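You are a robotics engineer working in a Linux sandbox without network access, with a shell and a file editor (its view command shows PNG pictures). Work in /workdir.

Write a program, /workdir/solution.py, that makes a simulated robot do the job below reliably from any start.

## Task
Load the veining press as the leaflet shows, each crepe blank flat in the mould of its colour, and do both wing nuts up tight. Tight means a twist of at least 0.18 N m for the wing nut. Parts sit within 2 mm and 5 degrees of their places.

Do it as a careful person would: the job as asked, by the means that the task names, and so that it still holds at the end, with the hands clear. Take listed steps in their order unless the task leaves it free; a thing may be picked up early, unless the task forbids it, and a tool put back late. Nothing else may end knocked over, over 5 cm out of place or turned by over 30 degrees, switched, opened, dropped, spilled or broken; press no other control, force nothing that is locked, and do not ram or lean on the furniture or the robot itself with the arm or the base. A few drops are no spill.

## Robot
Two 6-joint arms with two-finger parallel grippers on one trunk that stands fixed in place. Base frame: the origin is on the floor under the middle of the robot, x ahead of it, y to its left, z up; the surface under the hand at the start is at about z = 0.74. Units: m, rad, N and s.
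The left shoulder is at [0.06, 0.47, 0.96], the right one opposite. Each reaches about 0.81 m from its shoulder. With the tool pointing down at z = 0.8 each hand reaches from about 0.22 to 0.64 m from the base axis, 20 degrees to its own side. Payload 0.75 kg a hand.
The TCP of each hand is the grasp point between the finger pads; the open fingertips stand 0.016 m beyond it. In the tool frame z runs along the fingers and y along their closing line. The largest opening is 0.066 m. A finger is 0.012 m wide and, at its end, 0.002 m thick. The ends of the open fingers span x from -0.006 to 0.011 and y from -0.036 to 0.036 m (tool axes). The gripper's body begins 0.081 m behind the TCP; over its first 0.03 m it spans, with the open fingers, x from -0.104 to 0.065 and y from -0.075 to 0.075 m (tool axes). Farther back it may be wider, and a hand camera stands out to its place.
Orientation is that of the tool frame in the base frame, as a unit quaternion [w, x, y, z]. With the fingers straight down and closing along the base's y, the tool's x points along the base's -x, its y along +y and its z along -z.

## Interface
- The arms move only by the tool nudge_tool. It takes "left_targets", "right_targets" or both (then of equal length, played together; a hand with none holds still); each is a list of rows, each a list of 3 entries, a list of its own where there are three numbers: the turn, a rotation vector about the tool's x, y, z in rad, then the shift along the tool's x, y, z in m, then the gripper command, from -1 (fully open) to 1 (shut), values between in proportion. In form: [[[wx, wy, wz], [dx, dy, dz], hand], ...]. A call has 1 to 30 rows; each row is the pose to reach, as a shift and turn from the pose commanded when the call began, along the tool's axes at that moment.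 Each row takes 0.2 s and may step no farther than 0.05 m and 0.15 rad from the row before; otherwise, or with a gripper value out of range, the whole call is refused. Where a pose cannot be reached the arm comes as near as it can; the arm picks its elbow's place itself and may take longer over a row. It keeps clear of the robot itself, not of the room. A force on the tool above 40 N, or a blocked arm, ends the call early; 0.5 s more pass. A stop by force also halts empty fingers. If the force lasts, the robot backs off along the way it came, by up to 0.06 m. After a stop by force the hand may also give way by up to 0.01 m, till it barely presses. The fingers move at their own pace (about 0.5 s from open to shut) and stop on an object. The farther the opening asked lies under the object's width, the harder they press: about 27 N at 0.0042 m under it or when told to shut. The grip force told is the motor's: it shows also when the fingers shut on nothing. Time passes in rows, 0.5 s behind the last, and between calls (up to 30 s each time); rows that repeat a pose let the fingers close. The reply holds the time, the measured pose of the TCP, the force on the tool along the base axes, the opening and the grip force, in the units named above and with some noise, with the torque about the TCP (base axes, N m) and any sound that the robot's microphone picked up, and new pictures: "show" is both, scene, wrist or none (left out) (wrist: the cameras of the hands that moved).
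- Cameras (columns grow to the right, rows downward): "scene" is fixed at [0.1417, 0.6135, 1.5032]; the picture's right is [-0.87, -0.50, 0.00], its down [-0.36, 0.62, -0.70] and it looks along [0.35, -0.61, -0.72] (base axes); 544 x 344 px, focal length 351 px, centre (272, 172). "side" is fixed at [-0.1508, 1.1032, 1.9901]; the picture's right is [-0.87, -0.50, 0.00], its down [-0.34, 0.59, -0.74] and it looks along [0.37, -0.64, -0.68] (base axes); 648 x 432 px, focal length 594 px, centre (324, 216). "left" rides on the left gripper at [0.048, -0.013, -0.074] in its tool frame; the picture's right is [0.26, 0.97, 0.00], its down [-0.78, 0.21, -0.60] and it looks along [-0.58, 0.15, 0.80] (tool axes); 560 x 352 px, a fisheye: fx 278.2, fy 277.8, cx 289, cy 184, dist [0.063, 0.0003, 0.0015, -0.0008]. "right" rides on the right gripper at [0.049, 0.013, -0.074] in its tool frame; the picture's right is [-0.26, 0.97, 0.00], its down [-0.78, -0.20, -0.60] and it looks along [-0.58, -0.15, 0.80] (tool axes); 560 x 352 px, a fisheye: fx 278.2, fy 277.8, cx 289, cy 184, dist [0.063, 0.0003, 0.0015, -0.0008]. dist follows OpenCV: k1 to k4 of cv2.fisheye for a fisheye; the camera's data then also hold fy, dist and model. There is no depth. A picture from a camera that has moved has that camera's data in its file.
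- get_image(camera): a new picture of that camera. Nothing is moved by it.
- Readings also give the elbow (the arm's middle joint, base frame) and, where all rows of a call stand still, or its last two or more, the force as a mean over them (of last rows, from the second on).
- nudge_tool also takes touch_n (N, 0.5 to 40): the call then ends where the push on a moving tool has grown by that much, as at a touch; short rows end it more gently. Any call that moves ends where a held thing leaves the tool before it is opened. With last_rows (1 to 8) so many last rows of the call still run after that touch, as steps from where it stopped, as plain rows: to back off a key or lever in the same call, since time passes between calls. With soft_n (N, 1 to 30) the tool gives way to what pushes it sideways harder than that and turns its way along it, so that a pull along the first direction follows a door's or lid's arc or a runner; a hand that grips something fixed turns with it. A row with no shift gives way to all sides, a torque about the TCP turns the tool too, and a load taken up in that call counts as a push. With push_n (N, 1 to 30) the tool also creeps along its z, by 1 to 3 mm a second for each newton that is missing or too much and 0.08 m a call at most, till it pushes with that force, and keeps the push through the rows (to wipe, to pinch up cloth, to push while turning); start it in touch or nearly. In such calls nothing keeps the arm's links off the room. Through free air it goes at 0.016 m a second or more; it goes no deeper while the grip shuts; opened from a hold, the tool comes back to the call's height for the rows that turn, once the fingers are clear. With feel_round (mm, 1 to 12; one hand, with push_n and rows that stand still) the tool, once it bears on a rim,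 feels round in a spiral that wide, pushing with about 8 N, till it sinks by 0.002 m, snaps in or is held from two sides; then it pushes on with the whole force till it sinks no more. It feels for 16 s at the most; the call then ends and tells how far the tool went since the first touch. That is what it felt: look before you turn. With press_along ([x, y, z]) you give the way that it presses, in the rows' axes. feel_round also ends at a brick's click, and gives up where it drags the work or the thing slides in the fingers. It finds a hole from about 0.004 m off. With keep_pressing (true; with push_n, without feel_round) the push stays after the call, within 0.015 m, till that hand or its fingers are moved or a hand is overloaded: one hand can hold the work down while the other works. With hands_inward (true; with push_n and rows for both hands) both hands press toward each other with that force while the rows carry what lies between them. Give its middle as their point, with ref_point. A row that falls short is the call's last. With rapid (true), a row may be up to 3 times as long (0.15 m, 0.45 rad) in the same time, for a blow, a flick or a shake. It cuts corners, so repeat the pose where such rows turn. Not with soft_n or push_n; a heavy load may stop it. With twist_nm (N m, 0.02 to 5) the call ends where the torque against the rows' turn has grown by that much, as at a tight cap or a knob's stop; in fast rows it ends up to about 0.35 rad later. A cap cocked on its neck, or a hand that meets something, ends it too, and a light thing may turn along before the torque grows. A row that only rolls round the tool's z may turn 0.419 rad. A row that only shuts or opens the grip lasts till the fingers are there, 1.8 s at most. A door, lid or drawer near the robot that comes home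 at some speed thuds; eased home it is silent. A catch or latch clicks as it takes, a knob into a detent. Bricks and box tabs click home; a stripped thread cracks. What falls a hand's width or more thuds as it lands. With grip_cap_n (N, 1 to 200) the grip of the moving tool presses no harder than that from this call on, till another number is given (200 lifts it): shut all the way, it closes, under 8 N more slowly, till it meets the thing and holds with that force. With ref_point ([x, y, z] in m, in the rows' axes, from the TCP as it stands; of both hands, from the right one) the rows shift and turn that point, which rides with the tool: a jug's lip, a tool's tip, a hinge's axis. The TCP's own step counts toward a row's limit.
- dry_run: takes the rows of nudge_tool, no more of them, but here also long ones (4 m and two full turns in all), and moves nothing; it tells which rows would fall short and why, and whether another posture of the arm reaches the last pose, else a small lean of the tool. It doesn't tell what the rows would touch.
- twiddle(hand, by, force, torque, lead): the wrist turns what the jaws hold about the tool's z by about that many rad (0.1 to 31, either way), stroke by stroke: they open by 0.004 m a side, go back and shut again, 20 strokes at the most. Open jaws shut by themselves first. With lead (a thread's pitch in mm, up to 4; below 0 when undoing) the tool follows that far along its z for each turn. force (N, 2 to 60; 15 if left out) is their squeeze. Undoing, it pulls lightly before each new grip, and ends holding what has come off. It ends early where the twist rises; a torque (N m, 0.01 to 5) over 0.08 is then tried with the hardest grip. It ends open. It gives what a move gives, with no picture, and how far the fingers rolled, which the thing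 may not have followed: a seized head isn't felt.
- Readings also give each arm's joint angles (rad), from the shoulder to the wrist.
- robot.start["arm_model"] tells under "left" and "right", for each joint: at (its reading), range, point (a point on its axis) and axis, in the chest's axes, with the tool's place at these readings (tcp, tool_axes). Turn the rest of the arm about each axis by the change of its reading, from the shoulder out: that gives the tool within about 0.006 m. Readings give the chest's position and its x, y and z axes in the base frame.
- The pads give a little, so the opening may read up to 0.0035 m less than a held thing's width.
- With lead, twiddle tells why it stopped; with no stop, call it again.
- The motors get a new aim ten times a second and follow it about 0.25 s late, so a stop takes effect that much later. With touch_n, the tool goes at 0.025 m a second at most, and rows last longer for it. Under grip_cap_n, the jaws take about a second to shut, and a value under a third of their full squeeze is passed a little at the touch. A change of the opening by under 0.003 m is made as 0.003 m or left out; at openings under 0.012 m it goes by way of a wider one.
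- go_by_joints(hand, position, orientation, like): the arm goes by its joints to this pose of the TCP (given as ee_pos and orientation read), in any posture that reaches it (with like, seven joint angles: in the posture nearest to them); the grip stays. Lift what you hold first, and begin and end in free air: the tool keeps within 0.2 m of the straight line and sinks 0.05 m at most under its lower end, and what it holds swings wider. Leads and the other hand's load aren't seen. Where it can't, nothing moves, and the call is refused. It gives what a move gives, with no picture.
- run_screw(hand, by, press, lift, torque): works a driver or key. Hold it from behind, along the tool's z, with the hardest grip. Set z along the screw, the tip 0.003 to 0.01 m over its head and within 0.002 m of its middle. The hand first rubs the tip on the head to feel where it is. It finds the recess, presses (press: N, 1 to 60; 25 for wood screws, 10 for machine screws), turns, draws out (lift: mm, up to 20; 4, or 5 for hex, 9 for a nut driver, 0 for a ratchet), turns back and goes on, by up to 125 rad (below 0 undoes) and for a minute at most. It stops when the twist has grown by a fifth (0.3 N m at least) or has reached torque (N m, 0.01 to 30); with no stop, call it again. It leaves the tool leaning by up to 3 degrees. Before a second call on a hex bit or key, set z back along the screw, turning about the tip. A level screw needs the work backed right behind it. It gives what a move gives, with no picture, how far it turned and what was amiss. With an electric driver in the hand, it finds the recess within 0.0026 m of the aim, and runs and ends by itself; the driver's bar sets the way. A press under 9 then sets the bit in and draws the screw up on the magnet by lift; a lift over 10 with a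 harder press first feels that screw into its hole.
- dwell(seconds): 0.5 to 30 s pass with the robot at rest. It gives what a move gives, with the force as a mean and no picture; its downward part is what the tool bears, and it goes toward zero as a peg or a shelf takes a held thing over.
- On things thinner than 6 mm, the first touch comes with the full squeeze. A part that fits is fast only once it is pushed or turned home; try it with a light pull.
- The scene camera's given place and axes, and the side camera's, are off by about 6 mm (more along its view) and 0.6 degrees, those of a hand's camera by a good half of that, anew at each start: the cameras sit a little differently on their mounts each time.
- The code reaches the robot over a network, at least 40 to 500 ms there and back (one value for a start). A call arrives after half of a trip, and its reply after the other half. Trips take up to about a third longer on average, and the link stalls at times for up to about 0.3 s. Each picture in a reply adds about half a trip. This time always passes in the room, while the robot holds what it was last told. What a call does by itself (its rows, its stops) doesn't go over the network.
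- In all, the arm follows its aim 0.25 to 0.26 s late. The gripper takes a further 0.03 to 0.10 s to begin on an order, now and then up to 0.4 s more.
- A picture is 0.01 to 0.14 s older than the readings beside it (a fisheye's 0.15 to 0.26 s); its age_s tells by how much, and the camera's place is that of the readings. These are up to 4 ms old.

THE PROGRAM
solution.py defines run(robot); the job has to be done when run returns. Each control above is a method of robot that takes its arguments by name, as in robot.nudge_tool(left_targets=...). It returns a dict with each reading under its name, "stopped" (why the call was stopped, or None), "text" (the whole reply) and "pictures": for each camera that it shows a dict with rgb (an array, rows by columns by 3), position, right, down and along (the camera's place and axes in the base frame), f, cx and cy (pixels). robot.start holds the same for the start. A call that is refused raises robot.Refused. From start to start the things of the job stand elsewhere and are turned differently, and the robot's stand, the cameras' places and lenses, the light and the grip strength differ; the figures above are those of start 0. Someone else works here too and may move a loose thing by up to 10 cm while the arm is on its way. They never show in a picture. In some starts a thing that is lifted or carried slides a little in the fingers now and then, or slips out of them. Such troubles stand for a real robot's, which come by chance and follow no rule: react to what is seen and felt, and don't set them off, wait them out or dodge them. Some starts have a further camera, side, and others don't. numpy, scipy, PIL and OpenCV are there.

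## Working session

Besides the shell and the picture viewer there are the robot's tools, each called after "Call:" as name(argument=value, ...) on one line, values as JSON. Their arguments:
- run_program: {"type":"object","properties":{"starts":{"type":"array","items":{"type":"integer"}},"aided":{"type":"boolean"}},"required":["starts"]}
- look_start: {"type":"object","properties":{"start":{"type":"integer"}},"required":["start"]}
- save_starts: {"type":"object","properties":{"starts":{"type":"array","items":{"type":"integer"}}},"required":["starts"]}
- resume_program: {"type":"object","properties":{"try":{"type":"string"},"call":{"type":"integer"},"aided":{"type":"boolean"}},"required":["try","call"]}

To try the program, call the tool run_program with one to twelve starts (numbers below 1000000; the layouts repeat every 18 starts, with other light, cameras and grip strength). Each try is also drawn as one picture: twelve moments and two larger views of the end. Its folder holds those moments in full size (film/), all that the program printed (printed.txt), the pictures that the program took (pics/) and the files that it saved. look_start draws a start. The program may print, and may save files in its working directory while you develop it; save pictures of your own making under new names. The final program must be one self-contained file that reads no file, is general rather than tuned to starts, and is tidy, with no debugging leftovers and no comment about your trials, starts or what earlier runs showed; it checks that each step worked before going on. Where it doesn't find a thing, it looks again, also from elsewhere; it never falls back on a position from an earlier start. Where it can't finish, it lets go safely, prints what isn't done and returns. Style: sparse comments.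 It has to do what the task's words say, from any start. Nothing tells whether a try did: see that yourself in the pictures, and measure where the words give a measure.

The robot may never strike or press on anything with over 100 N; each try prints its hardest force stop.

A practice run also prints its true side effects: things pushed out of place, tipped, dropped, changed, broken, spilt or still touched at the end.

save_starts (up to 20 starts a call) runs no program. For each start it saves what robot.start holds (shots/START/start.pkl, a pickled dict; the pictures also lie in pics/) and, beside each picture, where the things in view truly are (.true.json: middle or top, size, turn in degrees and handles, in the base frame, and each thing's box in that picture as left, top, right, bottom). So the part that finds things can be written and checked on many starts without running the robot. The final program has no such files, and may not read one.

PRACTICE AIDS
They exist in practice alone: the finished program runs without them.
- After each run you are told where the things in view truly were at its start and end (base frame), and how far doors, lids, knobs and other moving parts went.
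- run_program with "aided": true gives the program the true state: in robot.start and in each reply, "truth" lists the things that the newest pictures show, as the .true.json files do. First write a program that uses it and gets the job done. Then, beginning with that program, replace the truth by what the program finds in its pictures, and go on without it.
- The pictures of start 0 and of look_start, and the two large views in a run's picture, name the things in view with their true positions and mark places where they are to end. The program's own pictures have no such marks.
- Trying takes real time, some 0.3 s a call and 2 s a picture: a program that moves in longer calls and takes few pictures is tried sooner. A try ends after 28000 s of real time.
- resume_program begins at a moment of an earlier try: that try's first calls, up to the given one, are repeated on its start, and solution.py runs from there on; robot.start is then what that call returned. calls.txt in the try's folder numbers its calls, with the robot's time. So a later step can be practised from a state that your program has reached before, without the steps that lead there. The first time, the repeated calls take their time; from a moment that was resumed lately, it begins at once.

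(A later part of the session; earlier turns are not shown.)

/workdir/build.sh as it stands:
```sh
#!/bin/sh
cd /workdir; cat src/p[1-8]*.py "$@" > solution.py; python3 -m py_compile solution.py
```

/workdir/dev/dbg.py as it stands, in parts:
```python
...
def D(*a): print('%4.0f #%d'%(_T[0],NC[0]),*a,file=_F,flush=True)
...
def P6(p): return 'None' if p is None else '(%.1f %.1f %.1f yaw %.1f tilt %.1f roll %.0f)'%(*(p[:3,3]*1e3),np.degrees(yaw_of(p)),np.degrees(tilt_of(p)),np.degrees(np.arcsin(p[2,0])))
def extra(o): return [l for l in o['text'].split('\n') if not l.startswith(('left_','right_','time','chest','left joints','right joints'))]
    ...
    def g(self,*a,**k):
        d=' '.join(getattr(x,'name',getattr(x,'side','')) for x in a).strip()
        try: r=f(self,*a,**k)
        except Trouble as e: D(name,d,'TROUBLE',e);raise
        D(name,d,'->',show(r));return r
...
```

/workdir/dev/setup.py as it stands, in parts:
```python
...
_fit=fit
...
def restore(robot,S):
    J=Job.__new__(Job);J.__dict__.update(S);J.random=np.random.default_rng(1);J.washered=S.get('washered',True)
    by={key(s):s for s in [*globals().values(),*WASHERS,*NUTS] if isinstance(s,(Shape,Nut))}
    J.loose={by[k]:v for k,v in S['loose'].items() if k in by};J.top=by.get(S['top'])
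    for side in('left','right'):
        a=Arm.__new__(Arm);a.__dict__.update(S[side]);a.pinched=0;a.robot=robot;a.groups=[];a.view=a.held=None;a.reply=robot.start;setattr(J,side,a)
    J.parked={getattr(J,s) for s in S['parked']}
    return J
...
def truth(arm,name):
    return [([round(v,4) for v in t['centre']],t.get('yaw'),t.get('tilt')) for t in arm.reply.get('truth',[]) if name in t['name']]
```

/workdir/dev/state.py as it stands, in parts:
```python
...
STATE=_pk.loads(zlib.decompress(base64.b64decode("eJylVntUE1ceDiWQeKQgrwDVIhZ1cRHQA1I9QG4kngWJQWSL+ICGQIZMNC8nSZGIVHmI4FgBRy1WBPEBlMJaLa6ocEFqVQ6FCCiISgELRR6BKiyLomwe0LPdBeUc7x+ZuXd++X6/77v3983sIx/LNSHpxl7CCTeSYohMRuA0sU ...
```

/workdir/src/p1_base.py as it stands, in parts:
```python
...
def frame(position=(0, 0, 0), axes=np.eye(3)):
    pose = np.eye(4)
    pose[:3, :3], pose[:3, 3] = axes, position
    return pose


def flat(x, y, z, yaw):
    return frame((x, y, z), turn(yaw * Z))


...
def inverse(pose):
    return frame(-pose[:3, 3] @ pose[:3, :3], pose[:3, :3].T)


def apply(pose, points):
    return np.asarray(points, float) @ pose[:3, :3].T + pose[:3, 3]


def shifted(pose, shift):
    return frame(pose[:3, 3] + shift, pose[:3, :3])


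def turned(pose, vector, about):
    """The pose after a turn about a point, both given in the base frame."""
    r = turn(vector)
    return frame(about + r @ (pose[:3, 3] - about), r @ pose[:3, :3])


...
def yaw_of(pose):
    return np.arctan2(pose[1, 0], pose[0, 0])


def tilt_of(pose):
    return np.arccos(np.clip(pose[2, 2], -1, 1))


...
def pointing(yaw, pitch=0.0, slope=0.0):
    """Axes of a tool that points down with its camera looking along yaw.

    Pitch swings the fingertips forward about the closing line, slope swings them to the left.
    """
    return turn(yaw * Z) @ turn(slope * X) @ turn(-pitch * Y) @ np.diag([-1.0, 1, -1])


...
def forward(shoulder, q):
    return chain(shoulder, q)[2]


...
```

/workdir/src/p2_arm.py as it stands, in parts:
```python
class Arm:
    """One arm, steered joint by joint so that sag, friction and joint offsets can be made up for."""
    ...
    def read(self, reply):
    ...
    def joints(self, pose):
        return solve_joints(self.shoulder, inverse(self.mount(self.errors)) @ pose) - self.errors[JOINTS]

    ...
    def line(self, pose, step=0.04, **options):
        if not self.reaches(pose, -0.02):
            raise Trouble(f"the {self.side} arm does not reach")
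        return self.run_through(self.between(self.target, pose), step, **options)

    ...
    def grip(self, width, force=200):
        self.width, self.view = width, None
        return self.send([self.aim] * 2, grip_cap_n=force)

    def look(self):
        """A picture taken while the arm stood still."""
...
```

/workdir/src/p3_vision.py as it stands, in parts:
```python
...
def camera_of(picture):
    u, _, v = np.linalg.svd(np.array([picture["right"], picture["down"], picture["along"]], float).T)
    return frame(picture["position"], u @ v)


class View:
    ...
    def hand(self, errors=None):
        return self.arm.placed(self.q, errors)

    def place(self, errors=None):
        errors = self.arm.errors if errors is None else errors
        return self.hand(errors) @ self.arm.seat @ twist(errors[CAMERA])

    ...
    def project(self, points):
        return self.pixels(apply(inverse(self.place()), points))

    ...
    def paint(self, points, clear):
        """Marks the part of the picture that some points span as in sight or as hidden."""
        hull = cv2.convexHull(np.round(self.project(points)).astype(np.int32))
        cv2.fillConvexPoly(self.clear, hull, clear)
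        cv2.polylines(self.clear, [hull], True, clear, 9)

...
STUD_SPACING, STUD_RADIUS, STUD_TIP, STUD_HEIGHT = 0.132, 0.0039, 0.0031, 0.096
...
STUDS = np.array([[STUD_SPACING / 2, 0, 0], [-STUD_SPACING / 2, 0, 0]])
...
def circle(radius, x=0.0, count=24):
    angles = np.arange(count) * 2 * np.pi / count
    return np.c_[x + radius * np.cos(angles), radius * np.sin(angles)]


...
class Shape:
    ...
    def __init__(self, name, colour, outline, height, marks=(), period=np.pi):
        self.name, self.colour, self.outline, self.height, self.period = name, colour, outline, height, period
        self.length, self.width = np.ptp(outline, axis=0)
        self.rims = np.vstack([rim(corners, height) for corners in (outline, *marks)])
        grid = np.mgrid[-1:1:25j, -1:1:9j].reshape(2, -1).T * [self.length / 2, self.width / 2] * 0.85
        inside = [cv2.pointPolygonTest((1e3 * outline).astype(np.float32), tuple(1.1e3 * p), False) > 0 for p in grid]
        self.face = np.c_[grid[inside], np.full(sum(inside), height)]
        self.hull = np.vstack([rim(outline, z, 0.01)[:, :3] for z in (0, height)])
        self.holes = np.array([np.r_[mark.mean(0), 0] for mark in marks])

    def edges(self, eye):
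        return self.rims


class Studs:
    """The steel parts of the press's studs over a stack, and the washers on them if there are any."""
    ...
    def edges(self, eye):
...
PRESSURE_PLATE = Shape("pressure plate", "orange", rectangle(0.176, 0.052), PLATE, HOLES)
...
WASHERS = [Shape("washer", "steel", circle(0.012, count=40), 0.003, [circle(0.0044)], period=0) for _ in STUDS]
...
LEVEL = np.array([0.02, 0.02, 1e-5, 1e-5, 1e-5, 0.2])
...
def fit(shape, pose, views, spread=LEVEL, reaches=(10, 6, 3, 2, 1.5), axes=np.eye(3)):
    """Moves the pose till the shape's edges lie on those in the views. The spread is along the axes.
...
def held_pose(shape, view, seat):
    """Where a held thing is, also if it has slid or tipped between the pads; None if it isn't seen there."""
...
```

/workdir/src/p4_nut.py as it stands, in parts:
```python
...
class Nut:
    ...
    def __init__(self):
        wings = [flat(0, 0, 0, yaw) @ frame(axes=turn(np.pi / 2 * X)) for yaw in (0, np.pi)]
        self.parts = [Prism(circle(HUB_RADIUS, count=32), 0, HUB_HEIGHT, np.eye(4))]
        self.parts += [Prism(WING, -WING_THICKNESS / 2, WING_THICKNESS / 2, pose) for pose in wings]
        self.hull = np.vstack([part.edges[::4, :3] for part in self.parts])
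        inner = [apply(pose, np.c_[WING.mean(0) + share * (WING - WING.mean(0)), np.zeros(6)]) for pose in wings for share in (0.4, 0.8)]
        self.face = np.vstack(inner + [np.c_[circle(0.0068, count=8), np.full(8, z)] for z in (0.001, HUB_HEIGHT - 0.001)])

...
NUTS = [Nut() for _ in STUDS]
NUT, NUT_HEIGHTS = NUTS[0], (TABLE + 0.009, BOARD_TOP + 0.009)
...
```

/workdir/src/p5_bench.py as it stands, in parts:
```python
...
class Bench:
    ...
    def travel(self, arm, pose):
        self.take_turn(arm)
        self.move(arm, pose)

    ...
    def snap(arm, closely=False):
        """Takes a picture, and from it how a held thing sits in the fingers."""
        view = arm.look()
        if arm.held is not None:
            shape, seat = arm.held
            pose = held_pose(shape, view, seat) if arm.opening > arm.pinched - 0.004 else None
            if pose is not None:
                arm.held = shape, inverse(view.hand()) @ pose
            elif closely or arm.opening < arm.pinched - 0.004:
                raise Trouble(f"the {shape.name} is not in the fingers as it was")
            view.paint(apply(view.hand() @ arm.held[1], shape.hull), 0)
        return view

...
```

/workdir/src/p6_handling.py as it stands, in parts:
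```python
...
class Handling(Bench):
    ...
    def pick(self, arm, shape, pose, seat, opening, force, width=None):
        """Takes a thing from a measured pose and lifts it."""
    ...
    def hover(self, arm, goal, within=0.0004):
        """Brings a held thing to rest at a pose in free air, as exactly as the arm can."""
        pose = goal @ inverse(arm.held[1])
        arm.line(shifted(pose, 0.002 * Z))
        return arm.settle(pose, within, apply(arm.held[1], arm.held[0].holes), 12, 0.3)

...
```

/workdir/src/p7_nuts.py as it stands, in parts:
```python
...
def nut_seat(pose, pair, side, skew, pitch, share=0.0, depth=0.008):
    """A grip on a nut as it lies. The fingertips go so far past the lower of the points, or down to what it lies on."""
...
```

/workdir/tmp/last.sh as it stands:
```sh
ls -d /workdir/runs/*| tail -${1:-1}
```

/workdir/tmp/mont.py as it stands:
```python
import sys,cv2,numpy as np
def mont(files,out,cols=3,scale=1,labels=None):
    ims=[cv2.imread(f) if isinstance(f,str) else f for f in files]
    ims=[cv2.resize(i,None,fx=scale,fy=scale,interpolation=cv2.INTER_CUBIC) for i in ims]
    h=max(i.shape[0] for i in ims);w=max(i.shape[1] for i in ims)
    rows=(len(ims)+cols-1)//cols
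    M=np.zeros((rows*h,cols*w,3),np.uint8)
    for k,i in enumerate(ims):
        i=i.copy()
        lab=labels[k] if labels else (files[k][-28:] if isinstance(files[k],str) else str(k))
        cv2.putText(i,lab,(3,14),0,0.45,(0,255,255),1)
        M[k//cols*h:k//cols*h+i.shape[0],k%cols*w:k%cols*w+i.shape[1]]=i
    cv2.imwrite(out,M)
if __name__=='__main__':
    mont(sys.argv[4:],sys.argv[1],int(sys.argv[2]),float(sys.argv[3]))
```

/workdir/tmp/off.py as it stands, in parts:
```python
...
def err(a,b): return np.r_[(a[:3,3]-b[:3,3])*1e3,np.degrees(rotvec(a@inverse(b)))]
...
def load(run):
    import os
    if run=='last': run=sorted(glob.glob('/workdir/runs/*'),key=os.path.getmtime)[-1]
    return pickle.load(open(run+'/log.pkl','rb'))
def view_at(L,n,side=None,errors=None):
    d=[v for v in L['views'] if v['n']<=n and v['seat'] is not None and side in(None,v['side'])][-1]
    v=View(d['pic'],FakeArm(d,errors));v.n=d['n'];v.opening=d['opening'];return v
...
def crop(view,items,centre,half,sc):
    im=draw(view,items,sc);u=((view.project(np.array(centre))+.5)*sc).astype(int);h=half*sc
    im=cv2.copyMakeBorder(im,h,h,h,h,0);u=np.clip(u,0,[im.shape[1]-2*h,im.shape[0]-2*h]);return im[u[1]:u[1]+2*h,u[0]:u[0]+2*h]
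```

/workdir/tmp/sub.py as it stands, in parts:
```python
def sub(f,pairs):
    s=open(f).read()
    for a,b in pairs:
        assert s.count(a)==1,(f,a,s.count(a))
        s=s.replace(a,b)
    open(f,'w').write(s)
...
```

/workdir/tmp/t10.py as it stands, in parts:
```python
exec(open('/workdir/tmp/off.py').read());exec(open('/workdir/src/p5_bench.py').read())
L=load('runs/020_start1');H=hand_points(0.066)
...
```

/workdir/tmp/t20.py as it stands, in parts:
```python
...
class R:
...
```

Call:
resume_program(try="040_start1", call=577, aided=true)

```text
start 1: the program ran to its end; ended at 1256 s after 55 calls; force stops 0; side effects: none; picture: runs/041_start1/film.png
truly, at the start (base frame, m): veining press base middle [0.534, 0.103, 0.788], turned -11.0 degrees; leaf mould middle [0.564, 0.377, 0.773], turned -86.0 degrees; wired leaf blank middle [0.682, -0.205, 0.767], turned -90.0 degrees; petal mould middle [0.412, 0.366, 0.773], turned -86.0 degrees; wired petal blank middle [0.617, -0.205, 0.767], turned -90.0 degrees; cover mould middle [0.64, 0.383, 0.773], turned -86.0 degrees; pressure plate middle [0.488, 0.371, 0.773], turned -86.0 degrees; thick washer middle [0.481, -0.145, 0.767], turned -90.0 degrees; thick washer middle [0.482, -0.265, 0.767], turned -90.0 degrees; wing nut middle [0.532, -0.089, 0.75], turned 25.0 degrees; wing nut middle [0.51, -0.302, 0.766], turned -11.0 degrees; blank board middle [0.582, -0.205, 0.755], turned -90.0 degrees; blue linen napkin middle [0.527, -0.51, 0.76], its own corners [[0.515, -0.512, 0.741], [0.455, -0.566, 0.741], [0.544, -0.542, 0.787], [0.643, -0.487, 0.741]], 16% lying open
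truly, at the end (base frame, m): veining press base middle [0.31, -0.019, 0.788], turned -14.0 degrees; leaf mould middle [0.309, -0.019, 0.769], turned 166.0 degrees; petal mould middle [0.309, -0.019, 0.783], turned 166.0 degrees; cover mould middle [0.309, -0.019, 0.797], turned 166.0 degrees; pressure plate middle [0.309, -0.019, 0.811], turned 166.0 degrees; thick washer middle [0.374, -0.035, 0.819], turned 50.0 degrees; thick washer middle [0.245, -0.003, 0.819], turned 67.0 degrees; wing nut middle [0.428, -0.044, 0.75], turned 27.0 degrees; wing nut middle [0.42, -0.334, 0.766], turned -18.0 degrees; blank board middle [0.504, -0.245, 0.755], turned -96.0 degrees; mould board middle [0.526, 0.374, 0.753], turned -86.0 degrees; yellow t-shirt middle [0.568, 0.668, 0.775], its own corners (two of the hem, then the upper outer ends) [[0.628, 0.693, 0.741], [0.577, 0.646, 0.741], [0.464, 0.68, 0.742], [0.544, 0.708, 0.741]], the middle of its top edge [0.552, 0.689, 0.817], 17% lying open
```

```bash
cd /workdir && cat $(sh tmp/last.sh)/dbg.txt
```

```text
   0 #0 pick wing nut at (302.4 -363.2 740.0 yaw -0.3 tilt 0.5 roll 1) toolz [-0.  0. -1.] tooly [ 0.  1. -0.] seat [-0.06  0.02 18.98] (0.03, 200)
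1180 #10    picked open 14.9 vs plan [-0.43 -0.72  0.04 -2.12 -0.63 -0.93]
1190 #15    fit studs 2 (310.0 -17.4 740.0 yaw -14.0 tilt 0.0 roll 0) m 0.78 s 1.00 moved [-0.9   0.46  0.   -0.   -0.   -0.22]
1207 #26 hover [-0.09  0.13  2.24] yaw -156 tilt 0.6 q6 -2.66 open 14.7 [-1.3, -1.6, 0.5] [0.05, 0.01, 0.02] [([0.375, -0.036, 0.85], 24.0, 1)] []
1210 #28 down [ 0.22  0.62 -1.12] yaw -156 tilt 0.4 q6 -2.66 open 14.7 [-1.8, -1.3, -0.8] [0.05, 0.01, 0.02] [([0.376, -0.036, 0.846], 24.0, 1)] []
1212 #30 down [ 0.16  0.84 -1.41] yaw -156 tilt 2.1 q6 -2.66 open 14.7 [0.6, 0.2, 1.9] [-0.03, 0.05, 0.01] [([0.376, -0.036, 0.846], 24.0, 0)] []
1215 #32 down [ 0.48  1.33 -1.4 ] yaw -156 tilt 2.0 q6 -2.66 open 14.7 [-1.3, -2.2, 1.8] [-0.01, 0.01, 0.05] [([0.376, -0.035, 0.846], 24.0, 1)] []
1220 #34 turn [ 2.39  1.12 -1.32] yaw 161 tilt 1.3 q6 -1.90 open 14.7 [1.0, -0.4, 4.8] [-0.01, 0.02, 0.07] [([0.377, -0.036, 0.846], -20.0, 1)] []
1223 #36 turn [ 2.15 -0.51 -1.41] yaw 117 tilt 1.0 q6 -1.13 open 14.7 [-1.5, -2.0, 2.8] [-0.03, 0.03, 0.02] [([0.376, -0.038, 0.846], -64.0, 1)] []
1227 #38 turn [ 3.47  0.86 -1.27] yaw 72 tilt 1.7 q6 -0.34 open 14.7 [0.4, 0.9, 2.6] [0.0, 0.03, 0.02] [([0.376, -0.036, 0.846], -108.0, 1)] []
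1231 #40 turn [ 4.19  0.24 -1.34] yaw 28 tilt 3.2 q6 0.43 open 14.7 [1.7, 0.5, 6.4] [-0.08, 0.04, 0.02] [([0.376, -0.036, 0.846], -153.0, 1)] []
1235 #42 turn [ 4.    0.03 -1.28] yaw -16 tilt 2.5 q6 1.20 open 14.7 [-1.2, -3.2, 1.4] [0.0, -0.04, 0.03] [([0.377, -0.035, 0.846], 164.0, 1)] []
1239 #44 turn [ 3.5  -0.13 -1.5 ] yaw -60 tilt 2.1 q6 1.96 open 14.7 [0.9, 0.6, 5.3] [0.01, 0.01, 0.05] [([0.378, -0.034, 0.846], 120.0, 0)] []
1243 #46 turn [ 2.65  0.74 -1.55] yaw -104 tilt 2.5 q6 2.72 open 14.7 [0.1, -0.1, 4.9] [-0.06, 0.03, 0.04] [([0.378, -0.034, 0.846], 75.0, 0)] []
1247 #49 pull [ 1.65 -0.78  3.11] yaw -105 tilt 1.7 q6 2.73 open 14.7 [0.9, 0.5, 0.0] [0.04, -0.03, 0.02] [([0.377, -0.036, 0.851], 75.0, 1)] []
1250 #51 back [ 2.12 -0.15 -1.4 ] yaw -105 tilt 1.8 q6 2.73 open 14.7 [-0.5, 0.4, 2.2] [-0.02, 0.04, 0.05] [([0.378, -0.035, 0.846], 75.0, 1)] []
1253 #53 [([0.428, -0.044, 0.75], 27.0, 0), ([0.42, -0.334, 0.766], -18.0, 90)]
1256 #55 [([0.428, -0.044, 0.75], 27.0, 0), ([0.42, -0.334, 0.766], -18.0, 90)] [([0.31, -0.019, 0.788], -14.0, 0)]
1256 #55 cpu 7
```

```bash
cd /workdir && cat > tmp/v.py <<'EOF'
exec(open('/workdir/tmp/off.py').read())
L=load('last');vs=[view_at(L,n) for n in (18,26,28,36,40,44)]
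p=flat(.3100,-.0174,.74,np.radians(-14.0));S=Studs(.078,STUDS[:1],True)
out=[]
for v in vs:
    r=fit(WASHERS[0],p@frame(STUDS[0]+.078*Z),[v],LEVEL*[1,1,1,1,1,1e-4],(12,8,5,3,2,1.5));print(v.n,err(r[0],p@frame(STUDS[0]+.078*Z))[:2],r[1:])
    out.append(crop(v,[(S,p)],apply(v.hand(),[0,0,.022]),70,4))
mont(out,'tmp/m1.png',3)
EOF
python3 tmp/v.py
```

```text
18 [ 1.54 -0.43] (np.float64(0.6226415094339622), np.float64(0.828125))
26 [ 1.6  -0.09] (np.float64(0.6341463414634146), np.float64(0.640625))
28 [ 1.88 -0.28] (np.float64(0.8636363636363636), np.float64(0.34375))
36 [-0.82 -2.19] (np.float64(0.3793103448275862), np.float64(0.453125))
40 [ 1.13 -0.33] (np.float64(0.7407407407407407), np.float64(0.421875))
44 [0.15 0.91] (np.float64(0.5), np.float64(0.46875))
```

View /workdir/tmp/m1.png

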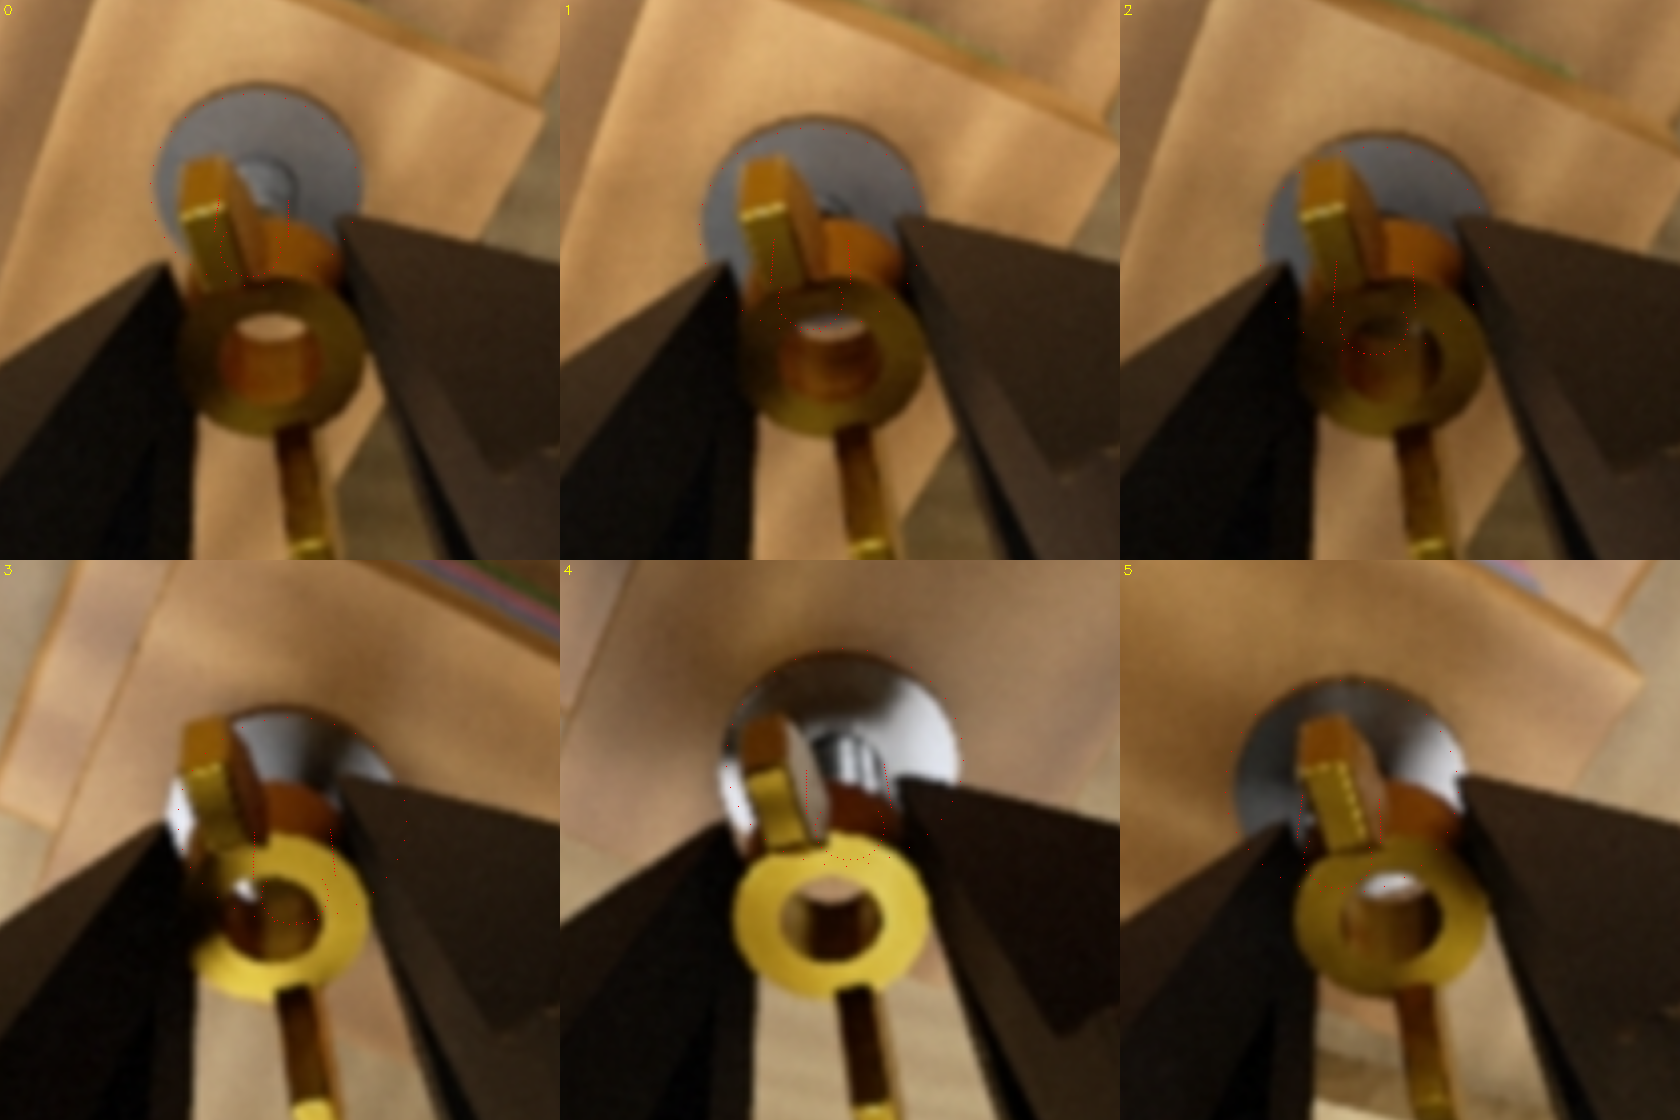

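```bash
cd /workdir && cat > dev/e27.py <<'EOF'

@guarded
def run(robot):
    J=restore(robot,STATE);arm=J.right;n=NUTS[0]
    pose=J.loose[n];J.washered=True
    seat=min((nut_seat(pose,HUB,s,0,0,0,0.004) for s in(1,-1)),key=lambda s:abs(arm.joints(pose@inverse(s))[5]))
    J.pick(arm,n,pose,seat,0.03,200)
    goals=[J.press@flat(*STUDS[0,:2],STUD_HEIGHT,yaw) for yaw in np.arange(0,6.28,0.1)]
    top=min(goals,key=lambda g:abs(arm.joints(g@inverse(arm.held[1]))[5]+2.0))
    J.travel(arm,shifted(top,0.012*Z)@inverse(arm.held[1]))
    def st(tag):
        nonlocal top
        v=J.snap(arm);now=arm.pose@arm.held[1]
        w,m,s=_fit(WASHERS[0],shifted(top,-0.018*Z),[v],LEVEL*[1,1,1,1,1,1e-4],(14,10,6,3,2,1.5))
        e=err(w,top)[:2]
        if m>0.5: top=shifted(w,0.018*Z)
        D(tag,'washer',e,'m %.2f s %.2f'%(m,s),'nut',(now[:3,3]-top[:3,3])*1e3,'yaw %.0f tilt %.1f q6 %.2f'%(np.degrees(yaw_of(now)),np.degrees(tilt_of(now)),arm.q[5]),'open %.1f'%(arm.opening*1e3),arm.reply['right_contact_force'],arm.reply['right_torque'],[t for t in truth(arm,'nut') if t[0][2]>0.8],extra(arm.reply)[:-1])
    st('high')
    J.hover(arm,shifted(top,0.006*Z),0.0008);st('mid')
    J.hover(arm,shifted(top,0.001*Z));st('hover')
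    J.hover(arm,shifted(top,0.001*Z));st('hover')
    for k in range(3):
        arm.line(shifted(arm.target,-0.003*Z),0.003);st('down')
    g0=arm.target;c=top[:3,3].copy()
    for k in range(1,7):
        arm.line(shifted(turned(g0,-0.77*k*Z,c),-0.00015*k*Z));st('turn')
    arm.line(shifted(arm.target,0.012*Z),0.003);st('pull')
    arm.line(shifted(arm.target,-0.008*Z),0.003);st('back')
    arm.grip(0.05);arm.held=None;arm.look();D(truth(arm,'nut'))
    arm.line(shifted(arm.target,0.04*Z));arm.look();D(truth(arm,'nut'),truth(arm,'base'))
EOF
python3 - <<'EOF'
import sys;sys.path.insert(0,'/workdir/tmp')
from sub import *
sub('/workdir/src/p5_bench.py',[("            view.paint(apply(view.hand() @ arm.held[1], shape.hull), 0)\n","""            for part in shape.lumps:
                view.paint(apply(view.hand() @ arm.held[1], part), 0)
""")])
sub('/workdir/src/p3_vision.py',[("        self.holes = np.array([np.r_[mark.mean(0), 0] for mark in marks])\n","        self.lumps, self.holes = [self.hull], np.array([np.r_[mark.mean(0), 0] for mark in marks])\n")])
sub('/workdir/src/p4_nut.py',[("        self.hull = np.vstack([part.edges[::4, :3] for part in self.parts])\n","        self.lumps = [part.edges[:, :3] for part in self.parts]\n        self.hull = np.vstack([lump[::4] for lump in self.lumps])\n")])
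EOF
./build.sh dev/dbg.py dev/setup.py dev/state.py dev/e27.py
```

```text
(no output)
```

Call:
resume_program(try="040_start1", call=577, aided=true)

```text
start 1: the program ran to its end; ended at 1252 s after 56 calls; force stops 0; side effects: none; picture: runs/042_start1/film.png
truly, at the start (base frame, m): veining press base middle [0.534, 0.103, 0.788], turned -11.0 degrees; leaf mould middle [0.564, 0.377, 0.773], turned -86.0 degrees; wired leaf blank middle [0.682, -0.205, 0.767], turned -90.0 degrees; petal mould middle [0.412, 0.366, 0.773], turned -86.0 degrees; wired petal blank middle [0.617, -0.205, 0.767], turned -90.0 degrees; cover mould middle [0.64, 0.383, 0.773], turned -86.0 degrees; pressure plate middle [0.488, 0.371, 0.773], turned -86.0 degrees; thick washer middle [0.481, -0.145, 0.767], turned -90.0 degrees; thick washer middle [0.482, -0.265, 0.767], turned -90.0 degrees; wing nut middle [0.532, -0.089, 0.75], turned 25.0 degrees; wing nut middle [0.51, -0.302, 0.766], turned -11.0 degrees; blank board middle [0.582, -0.205, 0.755], turned -90.0 degrees; blue linen napkin middle [0.527, -0.51, 0.76], its own corners [[0.515, -0.512, 0.741], [0.455, -0.566, 0.741], [0.544, -0.542, 0.787], [0.643, -0.487, 0.741]], 16% lying open
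truly, at the end (base frame, m): veining press base middle [0.31, -0.019, 0.788], turned -14.0 degrees; leaf mould middle [0.309, -0.019, 0.769], turned 166.0 degrees; petal mould middle [0.309, -0.019, 0.783], turned 166.0 degrees; cover mould middle [0.309, -0.019, 0.797], turned 166.0 degrees; pressure plate middle [0.309, -0.019, 0.811], turned 166.0 degrees; thick washer middle [0.374, -0.035, 0.819], turned 50.0 degrees; thick washer middle [0.245, -0.003, 0.819], turned 67.0 degrees; wing nut middle [0.49, -0.037, 0.747], turned 90.0 degrees; wing nut middle [0.42, -0.334, 0.766], turned -18.0 degrees; blank board middle [0.504, -0.245, 0.755], turned -96.0 degrees; mould board middle [0.526, 0.374, 0.753], turned -86.0 degrees; yellow t-shirt middle [0.568, 0.668, 0.775], its own corners (two of the hem, then the upper outer ends) [[0.628, 0.693, 0.741], [0.577, 0.646, 0.741], [0.464, 0.68, 0.742], [0.544, 0.708, 0.741]], the middle of its top edge [0.552, 0.689, 0.817], 17% lying open
```

```bash
cd /workdir && cat $(sh tmp/last.sh)/dbg.txt
```

```text
   0 #0 pick wing nut at (302.4 -363.2 740.0 yaw -0.3 tilt 0.5 roll 1) toolz [-0.  0. -1.] tooly [ 0.  1. -0.] seat [-0.06  0.02 18.98] (0.03, 200)
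1179 #9    held wing nut m 0.78 moved [-0.77 -1.75  0.   -2.16 -0.57 -0.39]
1179 #9    picked open 14.9 vs plan [-1.13 -0.72  0.46 -2.18 -0.61 -0.77]
1187 #11 high washer [-0.36  0.13] m 0.92 s 0.20 nut [ 1.13 -0.65 11.56] yaw 169 tilt 0.5 q6 -2.05 open 14.9 [0.0, 0.2, -0.5] [0.01, 0.06, -0.01] [([0.377, -0.038, 0.859], -11.0, 1)] []
1192 #15 mid washer [ 0.09 -0.34] m 0.80 s 0.16 nut [0.54 0.98 5.38] yaw 170 tilt 1.1 q6 -2.06 open 14.9 [-1.5, -1.3, -0.1] [0.02, -0.04, -0.02] [([0.376, -0.037, 0.853], -11.0, 1)] []
1198 #20 hover washer [ 0.98 -0.14] m 1.00 s 0.17 nut [-1.35  0.08  0.45] yaw 170 tilt 0.9 q6 -2.05 open 14.7 [-0.9, -1.4, -0.7] [0.03, -0.03, -0.01] [([0.375, -0.037, 0.848], -11.0, 1)] []
1205 #27 hover washer [-0.12 -0.16] m 0.90 s 0.14 nut [-0.08  0.2   1.1 ] yaw 170 tilt 0.1 q6 -2.04 open 14.7 [-1.6, -2.0, -0.3] [0.02, -0.06, -0.04] [([0.377, -0.037, 0.848], -11.0, 1)] []
1208 #29 down washer [ 0.03 -0.18] m 0.90 s 0.14 nut [-0.73 -0.19 -1.22] yaw 170 tilt 0.5 q6 -2.04 open 14.7 [0.3, -1.1, -1.5] [0.03, 0.03, -0.01] [([0.376, -0.038, 0.846], -11.0, 1)] []
1211 #32 down washer [0.07 0.1 ] m 0.70 s 0.11 nut [ 0.48  1.09 -1.56] yaw 169 tilt 0.7 q6 -2.04 open 14.7 [0.1, 0.9, 1.2] [-0.06, 0.01, -0.03] [([0.377, -0.037, 0.846], -11.0, 1)] []
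1214 #34 down washer [0.07 0.01] m 0.60 s 0.09 nut [ 0.28  1.4  -1.66] yaw 169 tilt 1.9 q6 -2.04 open 14.7 [0.4, -0.5, 4.2] [-0.01, 0.01, 0.02] [([0.378, -0.037, 0.846], -11.0, 1)] []
1219 #37 turn washer [-0.07 -0.1 ] m 0.30 s 0.05 nut [ 2.56  1.49 -1.74] yaw 125 tilt 2.5 q6 -1.26 open 14.7 [-0.7, -0.9, 4.6] [-0.06, 0.04, 0.01] [([0.378, -0.037, 0.846], -55.0, 1)] []
1223 #39 turn washer [-0.37  0.25] m 0.85 s 0.20 nut [ 4.17  0.49 -1.62] yaw 81 tilt 2.0 q6 -0.50 open 14.7 [-1.3, -2.4, 3.2] [-0.01, 0.0, 0.02] [([0.378, -0.037, 0.846], -99.0, 1)] []
1227 #41 turn washer [-0.66  0.27] m 0.60 s 0.39 nut [ 5.75  0.19 -1.59] yaw 37 tilt 2.1 q6 0.26 open 14.7 [0.4, 0.1, 6.0] [-0.07, 0.05, 0.04] [([0.379, -0.036, 0.846], -143.0, 1)] []
1231 #43 turn washer [ 0.28 -0.18] m 0.87 s 0.47 nut [ 5.75 -0.64 -1.95] yaw -6 tilt 1.9 q6 1.02 open 14.7 [0.6, 0.1, 4.3] [0.01, 0.0, 0.03] [([0.379, -0.036, 0.846], 174.0, 1)] []
1235 #45 turn washer [-0.19  0.86] m 1.00 s 0.34 nut [ 5.78 -1.85 -2.04] yaw -50 tilt 1.2 q6 1.78 open 14.7 [0.7, -1.0, 4.9] [-0.07, 0.0, 0.03] [([0.38, -0.035, 0.846], 130.0, 2)] []
1240 #48 turn washer [0.68 0.05] m 0.80 s 0.12 nut [ 4.64 -2.58 -1.92] yaw -94 tilt 0.4 q6 2.55 open 14.7 [-1.1, -3.6, 3.2] [-0.03, 0.0, 0.0] [([0.381, -0.037, 0.846], 86.0, 2)] []
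1244 #50 pull washer [-0.22  0.  ] m 0.94 s 0.25 nut [ 1.15 -4.25  1.45] yaw -95 tilt 0.8 q6 2.56 open 14.7 [0.1, -0.5, -1.4] [0.01, 0.03, 0.06] [([0.378, -0.038, 0.849], 85.0, 1)] []
1247 #52 back washer [0.28 0.13] m 1.00 s 0.20 nut [ 2.27 -2.57 -1.91] yaw -94 tilt 0.4 q6 2.56 open 14.7 [-0.3, 0.5, 2.3] [-0.02, 0.07, 0.02] [([0.379, -0.036, 0.846], 86.0, 2)] []
1249 #54 [([0.49, -0.037, 0.747], 90.0, 122), ([0.42, -0.334, 0.766], -18.0, 90)]
1252 #56 [([0.49, -0.037, 0.747], 90.0, 122), ([0.42, -0.334, 0.766], -18.0, 90)] [([0.31, -0.019, 0.788], -14.0, 0)]
1252 #56 cpu 7
```

```bash
cd /workdir && cat > tmp/v.py <<'EOF'
exec(open('/workdir/tmp/off.py').read())
exec(open('/workdir/src/p5_bench.py').read())
L=load('last');vs=[view_at(L,n) for n in (11,27,29)]
p=flat(.3100,-.0174,.74,np.radians(-14.0));S=Studs(.078,STUDS[:1],True)
seat=frame((-0.0012,-0.0007,0.0194),np.diag([-1,1,-1.]))
out=[]
def dr(v,items,c):
    v.image=np.abs(v.image)**0.6
    im=crop(v,[],c,62,5);u0=((v.project(np.array(c))+.5)*5).astype(int)-310
    for sh,P,col in items:
        E=sh.edges(apply(inverse(P),v.place()[:3,3]))
        for u in v.project(apply(P,E[:,:3])): cv2.circle(im,tuple(int(t) for t in np.round((u+.5)*5-.5-u0)),1,col,-1)
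    return im
for v in vs:
    v.arm.opening=v.opening
    n=held_pose(NUT,v,seat);print(err(inverse(v.hand())@n,seat),(n[:3,3]-apply(p,STUDS[0]+.096*Z))*1e3)
    out.append(dr(v,[(S,p,(0,0,255)),(NUT,n,(255,255,0)),(PRESSURE_PLATE,flat(.309,-.0182,.804,np.radians(-14)),(0,255,0))],apply(v.hand(),[0,0,.022])))
mont(out,'tmp/m1.png',3)
EOF
python3 tmp/v.py
```

```text
[-0.03 -0.2   0.01 -1.43 -1.21 -0.56] [ 3.56 -2.72 11.96]
[ 0.05 -0.42  0.   -0.28 -1.26 -0.86] [ 3.31 -2.54  1.42]
[ 0.03 -0.35  0.   -0.74 -1.28 -0.95] [ 2.79 -3.51 -0.62]
```

View /workdir/tmp/m1.png

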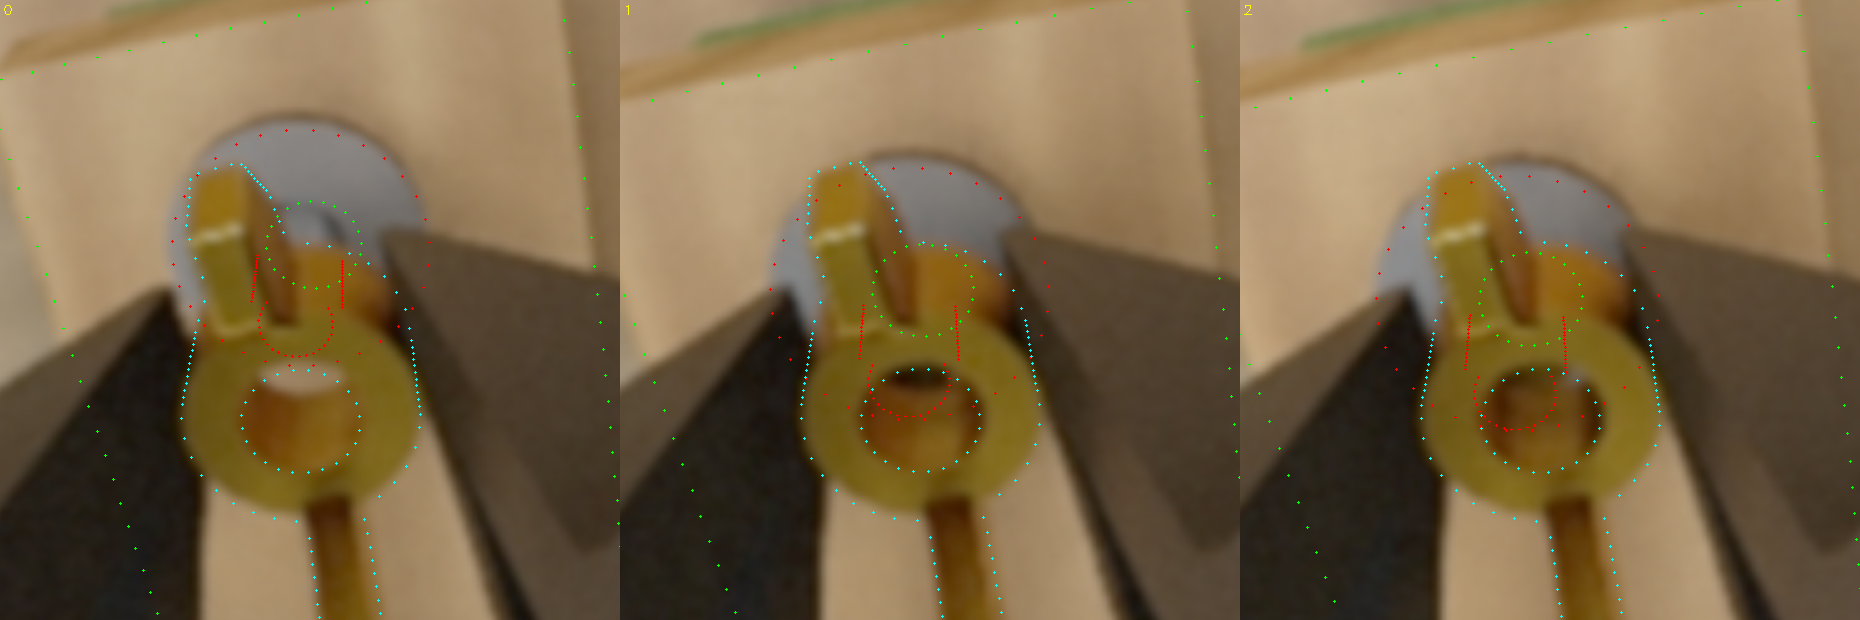

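```bash
cd /workdir && cat > dev/e28.py <<'EOF'

@guarded
def run(robot):
    J=restore(robot,STATE);arm=J.right
    D(P6(J.press),apply(J.press,STUDS)*1e3)
    for yaw in (-1.5,0,1.5,2.9):
        J.travel(arm,frame((0.374,-0.035,0.9),pointing(yaw)));v=arm.look()
        D(arm.q,err(arm.pose,v.hand()),(arm.q-v.q)*1e3)
EOF
./build.sh dev/dbg.py dev/setup.py dev/state.py dev/e28.py
```

```text
(no output)
```

Call:
resume_program(try="040_start1", call=577)

```text
start 1: the program ran to its end; ended at 1187 s after 8 calls; force stops 0; side effects: none; picture: runs/043_start1/film.png
truly, at the start (base frame, m): veining press base middle [0.534, 0.103, 0.788], turned -11.0 degrees; leaf mould middle [0.564, 0.377, 0.773], turned -86.0 degrees; wired leaf blank middle [0.682, -0.205, 0.767], turned -90.0 degrees; petal mould middle [0.412, 0.366, 0.773], turned -86.0 degrees; wired petal blank middle [0.617, -0.205, 0.767], turned -90.0 degrees; cover mould middle [0.64, 0.383, 0.773], turned -86.0 degrees; pressure plate middle [0.488, 0.371, 0.773], turned -86.0 degrees; thick washer middle [0.481, -0.145, 0.767], turned -90.0 degrees; thick washer middle [0.482, -0.265, 0.767], turned -90.0 degrees; wing nut middle [0.532, -0.089, 0.75], turned 25.0 degrees; wing nut middle [0.51, -0.302, 0.766], turned -11.0 degrees; blank board middle [0.582, -0.205, 0.755], turned -90.0 degrees; blue linen napkin middle [0.527, -0.51, 0.76], its own corners [[0.515, -0.512, 0.741], [0.455, -0.566, 0.741], [0.544, -0.542, 0.787], [0.643, -0.487, 0.741]], 16% lying open
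truly, at the end (base frame, m): veining press base middle [0.31, -0.019, 0.788], turned -14.0 degrees; leaf mould middle [0.309, -0.019, 0.769], turned 166.0 degrees; petal mould middle [0.309, -0.019, 0.783], turned 166.0 degrees; cover mould middle [0.309, -0.019, 0.797], turned 166.0 degrees; pressure plate middle [0.309, -0.019, 0.811], turned 166.0 degrees; thick washer middle [0.374, -0.035, 0.819], turned 50.0 degrees; thick washer middle [0.245, -0.003, 0.819], turned 67.0 degrees; wing nut middle [0.299, -0.364, 0.75], turned 180.0 degrees; wing nut middle [0.42, -0.334, 0.766], turned -18.0 degrees; blank board middle [0.504, -0.245, 0.755], turned -96.0 degrees; mould board middle [0.526, 0.374, 0.753], turned -86.0 degrees; yellow t-shirt middle [0.568, 0.668, 0.775], its own corners (two of the hem, then the upper outer ends) [[0.628, 0.693, 0.741], [0.577, 0.646, 0.741], [0.464, 0.68, 0.742], [0.544, 0.708, 0.741]], the middle of its top edge [0.552, 0.689, 0.817], 17% lying open
```

```bash
cd /workdir && cat $(sh tmp/last.sh)/dbg.txt
```

```text
   0 #0 (310.9 -17.9 740.0 yaw -13.8 tilt 0.0 roll -0) [[375.   -33.64 739.99]
 [246.81  -2.17 739.99]]
1172 #2 [ 0.95  0.71  1.03 -0.02  1.42  2.39] [-1.87 -0.37 -0.28  0.13 -0.09  0.02] [  2.41  -8.38  16.17   0.03 -10.57   2.05]
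1177 #4 [ 0.95  0.71  1.03 -0.01  1.41  0.9 ] [ 0.16  0.06 -0.2   0.01  0.04 -0.  ] [-0.41  0.97 -1.09  0.66  0.35 -0.48]
1182 #6 [ 0.95  0.71  1.02 -0.02  1.42 -0.6 ] [ 0.06  2.05 -0.19 -0.18 -0.16  0.04] [  3.71   8.23 -14.27  -4.23   6.92   3.8 ]
1187 #8 [ 0.95  0.71  1.03 -0.02  1.42 -2.  ] [-1.98  2.09 -0.41  0.03 -0.33 -0.02] [ 6.93 -0.7   2.67 -4.5  -5.75  8.06]
1187 #8 cpu 0
```

```bash
cd /workdir && cat > tmp/v.py <<'EOF'
exec(open('/workdir/tmp/t20.py').read().split("if __name__")[0])
for k in (0,1,2,3,4,5):
    s=pickle.load(open('shots/%d/start.pkl'%k,'rb'))
    for side in('left','right'):
        a=Arm(R(s),side);w,x,y,z=s[side+'_orientation'];told=frame(s[side+'_ee_pos'],Rotation.from_quat([x,y,z,w]).as_matrix())
        q=np.delete(s[side+'_joint angles'],2)*a.joint_signs
        print(k,side,(forward(a.shoulder,q)-told)[:3,3]*1e3,(a.pose-told)[:3,3]*1e3,(inverse(told)@camera_of(s['pictures'][side]))[:3,3]*1e3,s['chest position'],s['pictures'][side]['position'])
EOF
python3 tmp/v.py
```

```text
0 left [0.03 0.09 0.6 ] [-0.    0.02  0.04] [ 48.25 -13.07 -73.32] [-0.0, -0.0001, 0.9601] [0.23 0.07 1.16]
0 right [-0.25 -0.16 -0.2 ] [-0.02 -0.04  0.  ] [ 49.98  12.91 -73.42] [-0.0, -0.0001, 0.9601] [ 0.39 -0.29  1.06]
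1 left [-0.02 -0.17 -0.35] [ 0.02 -0.03 -0.01] [ 48.85 -12.73 -73.19] [-0.0001, -0.0001, 0.9599] [0.23 0.06 1.16]
1 right [-0.22  0.04  0.46] [-0.04 -0.02  0.07] [ 47.39  11.9  -73.69] [-0.0001, -0.0001, 0.9599] [ 0.3  -0.22  1.06]
2 left [0.13 0.11 0.28] [0.02 0.03 0.02] [ 48.78 -12.66 -73.76] [-0.0001, -0.0001, 0.96] [0.3  0.03 1.03]
2 right [ 0.06 -0.07 -0.17] [ 0.03 -0.02 -0.01] [ 47.65  13.75 -73.65] [-0.0001, -0.0001, 0.96] [ 0.41 -0.3   1.07]
3 left [ 0.09  0.08 -0.14] [ 0.01  0.02 -0.02] [ 48.32 -13.13 -73.01] [-0.0, -0.0001, 0.9601] [0.3  0.04 1.07]
3 right [-0.08  0.25  0.14] [-0.03  0.01 -0.  ] [ 49.53  14.35 -73.72] [-0.0, -0.0001, 0.9601] [ 0.38 -0.41  1.13]
4 left [ 0.22 -0.02 -0.26] [ 0.08  0.02 -0.02] [ 48.12 -13.09 -72.91] [-0.0001, 0.0, 0.9601] [0.34 0.62 1.02]
4 right [-0.5  -0.05 -0.22] [-0.1  -0.03 -0.01] [ 50.75  12.06 -73.37] [-0.0001, 0.0, 0.9601] [ 0.4  -0.29  1.07]
5 left [-0.28 -0.27  0.61] [-0.03 -0.02  0.03] [ 48.25 -12.82 -73.2 ] [0.0001, -0.0, 0.9598] [0.3  0.04 1.1 ]
5 right [ 0.31 -0.02 -0.16] [ 0.08  0.01 -0.02] [ 49.73  13.85 -73.7 ] [0.0001, -0.0, 0.9598] [ 0.35 -0.33  1.07]
```

```bash
cd /workdir && cat > tmp/v.py <<'EOF'
import json,numpy as np,cv2,pickle,sys
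sys.path.insert(0,'tmp');from mont import mont
out=[]
for k in (0,1,4,10):
  s=pickle.load(open('shots/%d/start.pkl'%k,'rb'))
  for c in ('scene','side'):
    if c not in s['pictures']: continue
    p=s['pictures'][c];im=np.array(p['rgb'])[...,::-1].copy();sc=648/im.shape[1];im=cv2.resize(im,None,fx=sc,fy=sc)
    im=(255*(im/255.)**0.6).astype(np.uint8)
    def pr(P):
        d=np.array(P)-p['position'];z=d@p['along'];return (int(sc*(p['cx']+p['f']*(d@p['right'])/z)),int(sc*(p['cy']+p['f']*(d@p['down'])/z)))
    for y in (-0.5,-0.6,-0.7,-0.8): cv2.line(im,pr((0.2,y,.74)),pr((0.9,y,.74)),(0,0,255),1)
    for x in (0.7,0.8,0.9): cv2.line(im,pr((x,-0.8,.74)),pr((x,0.3,.74)),(255,0,0),1)
    out.append(im)
mont(out[:6],'tmp/m1.png',3)
EOF
python3 tmp/v.py; tail -12 runs/034_start1/dbg.txt | cut -c1-300
```

```text
                 ~~~~~~~~~^^^^^^^^^^^^^^^^^^^^^^^^^^^^^^^^^
  File "solution.py", line 968, in peer
    self.travel(arm, pose)
    ~~~~~~~~~~~^^^^^^^^^^^
  File "solution.py", line 920, in travel
    self.move(arm, pose)
    ~~~~~~~~~^^^^^^^^^^^
  File "solution.py", line 933, in move
    raise Trouble(f"the {arm.side} arm was stopped on its way")
<run_path>.Trouble: the right arm was stopped on its way

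1390 #296 cpu 32
```

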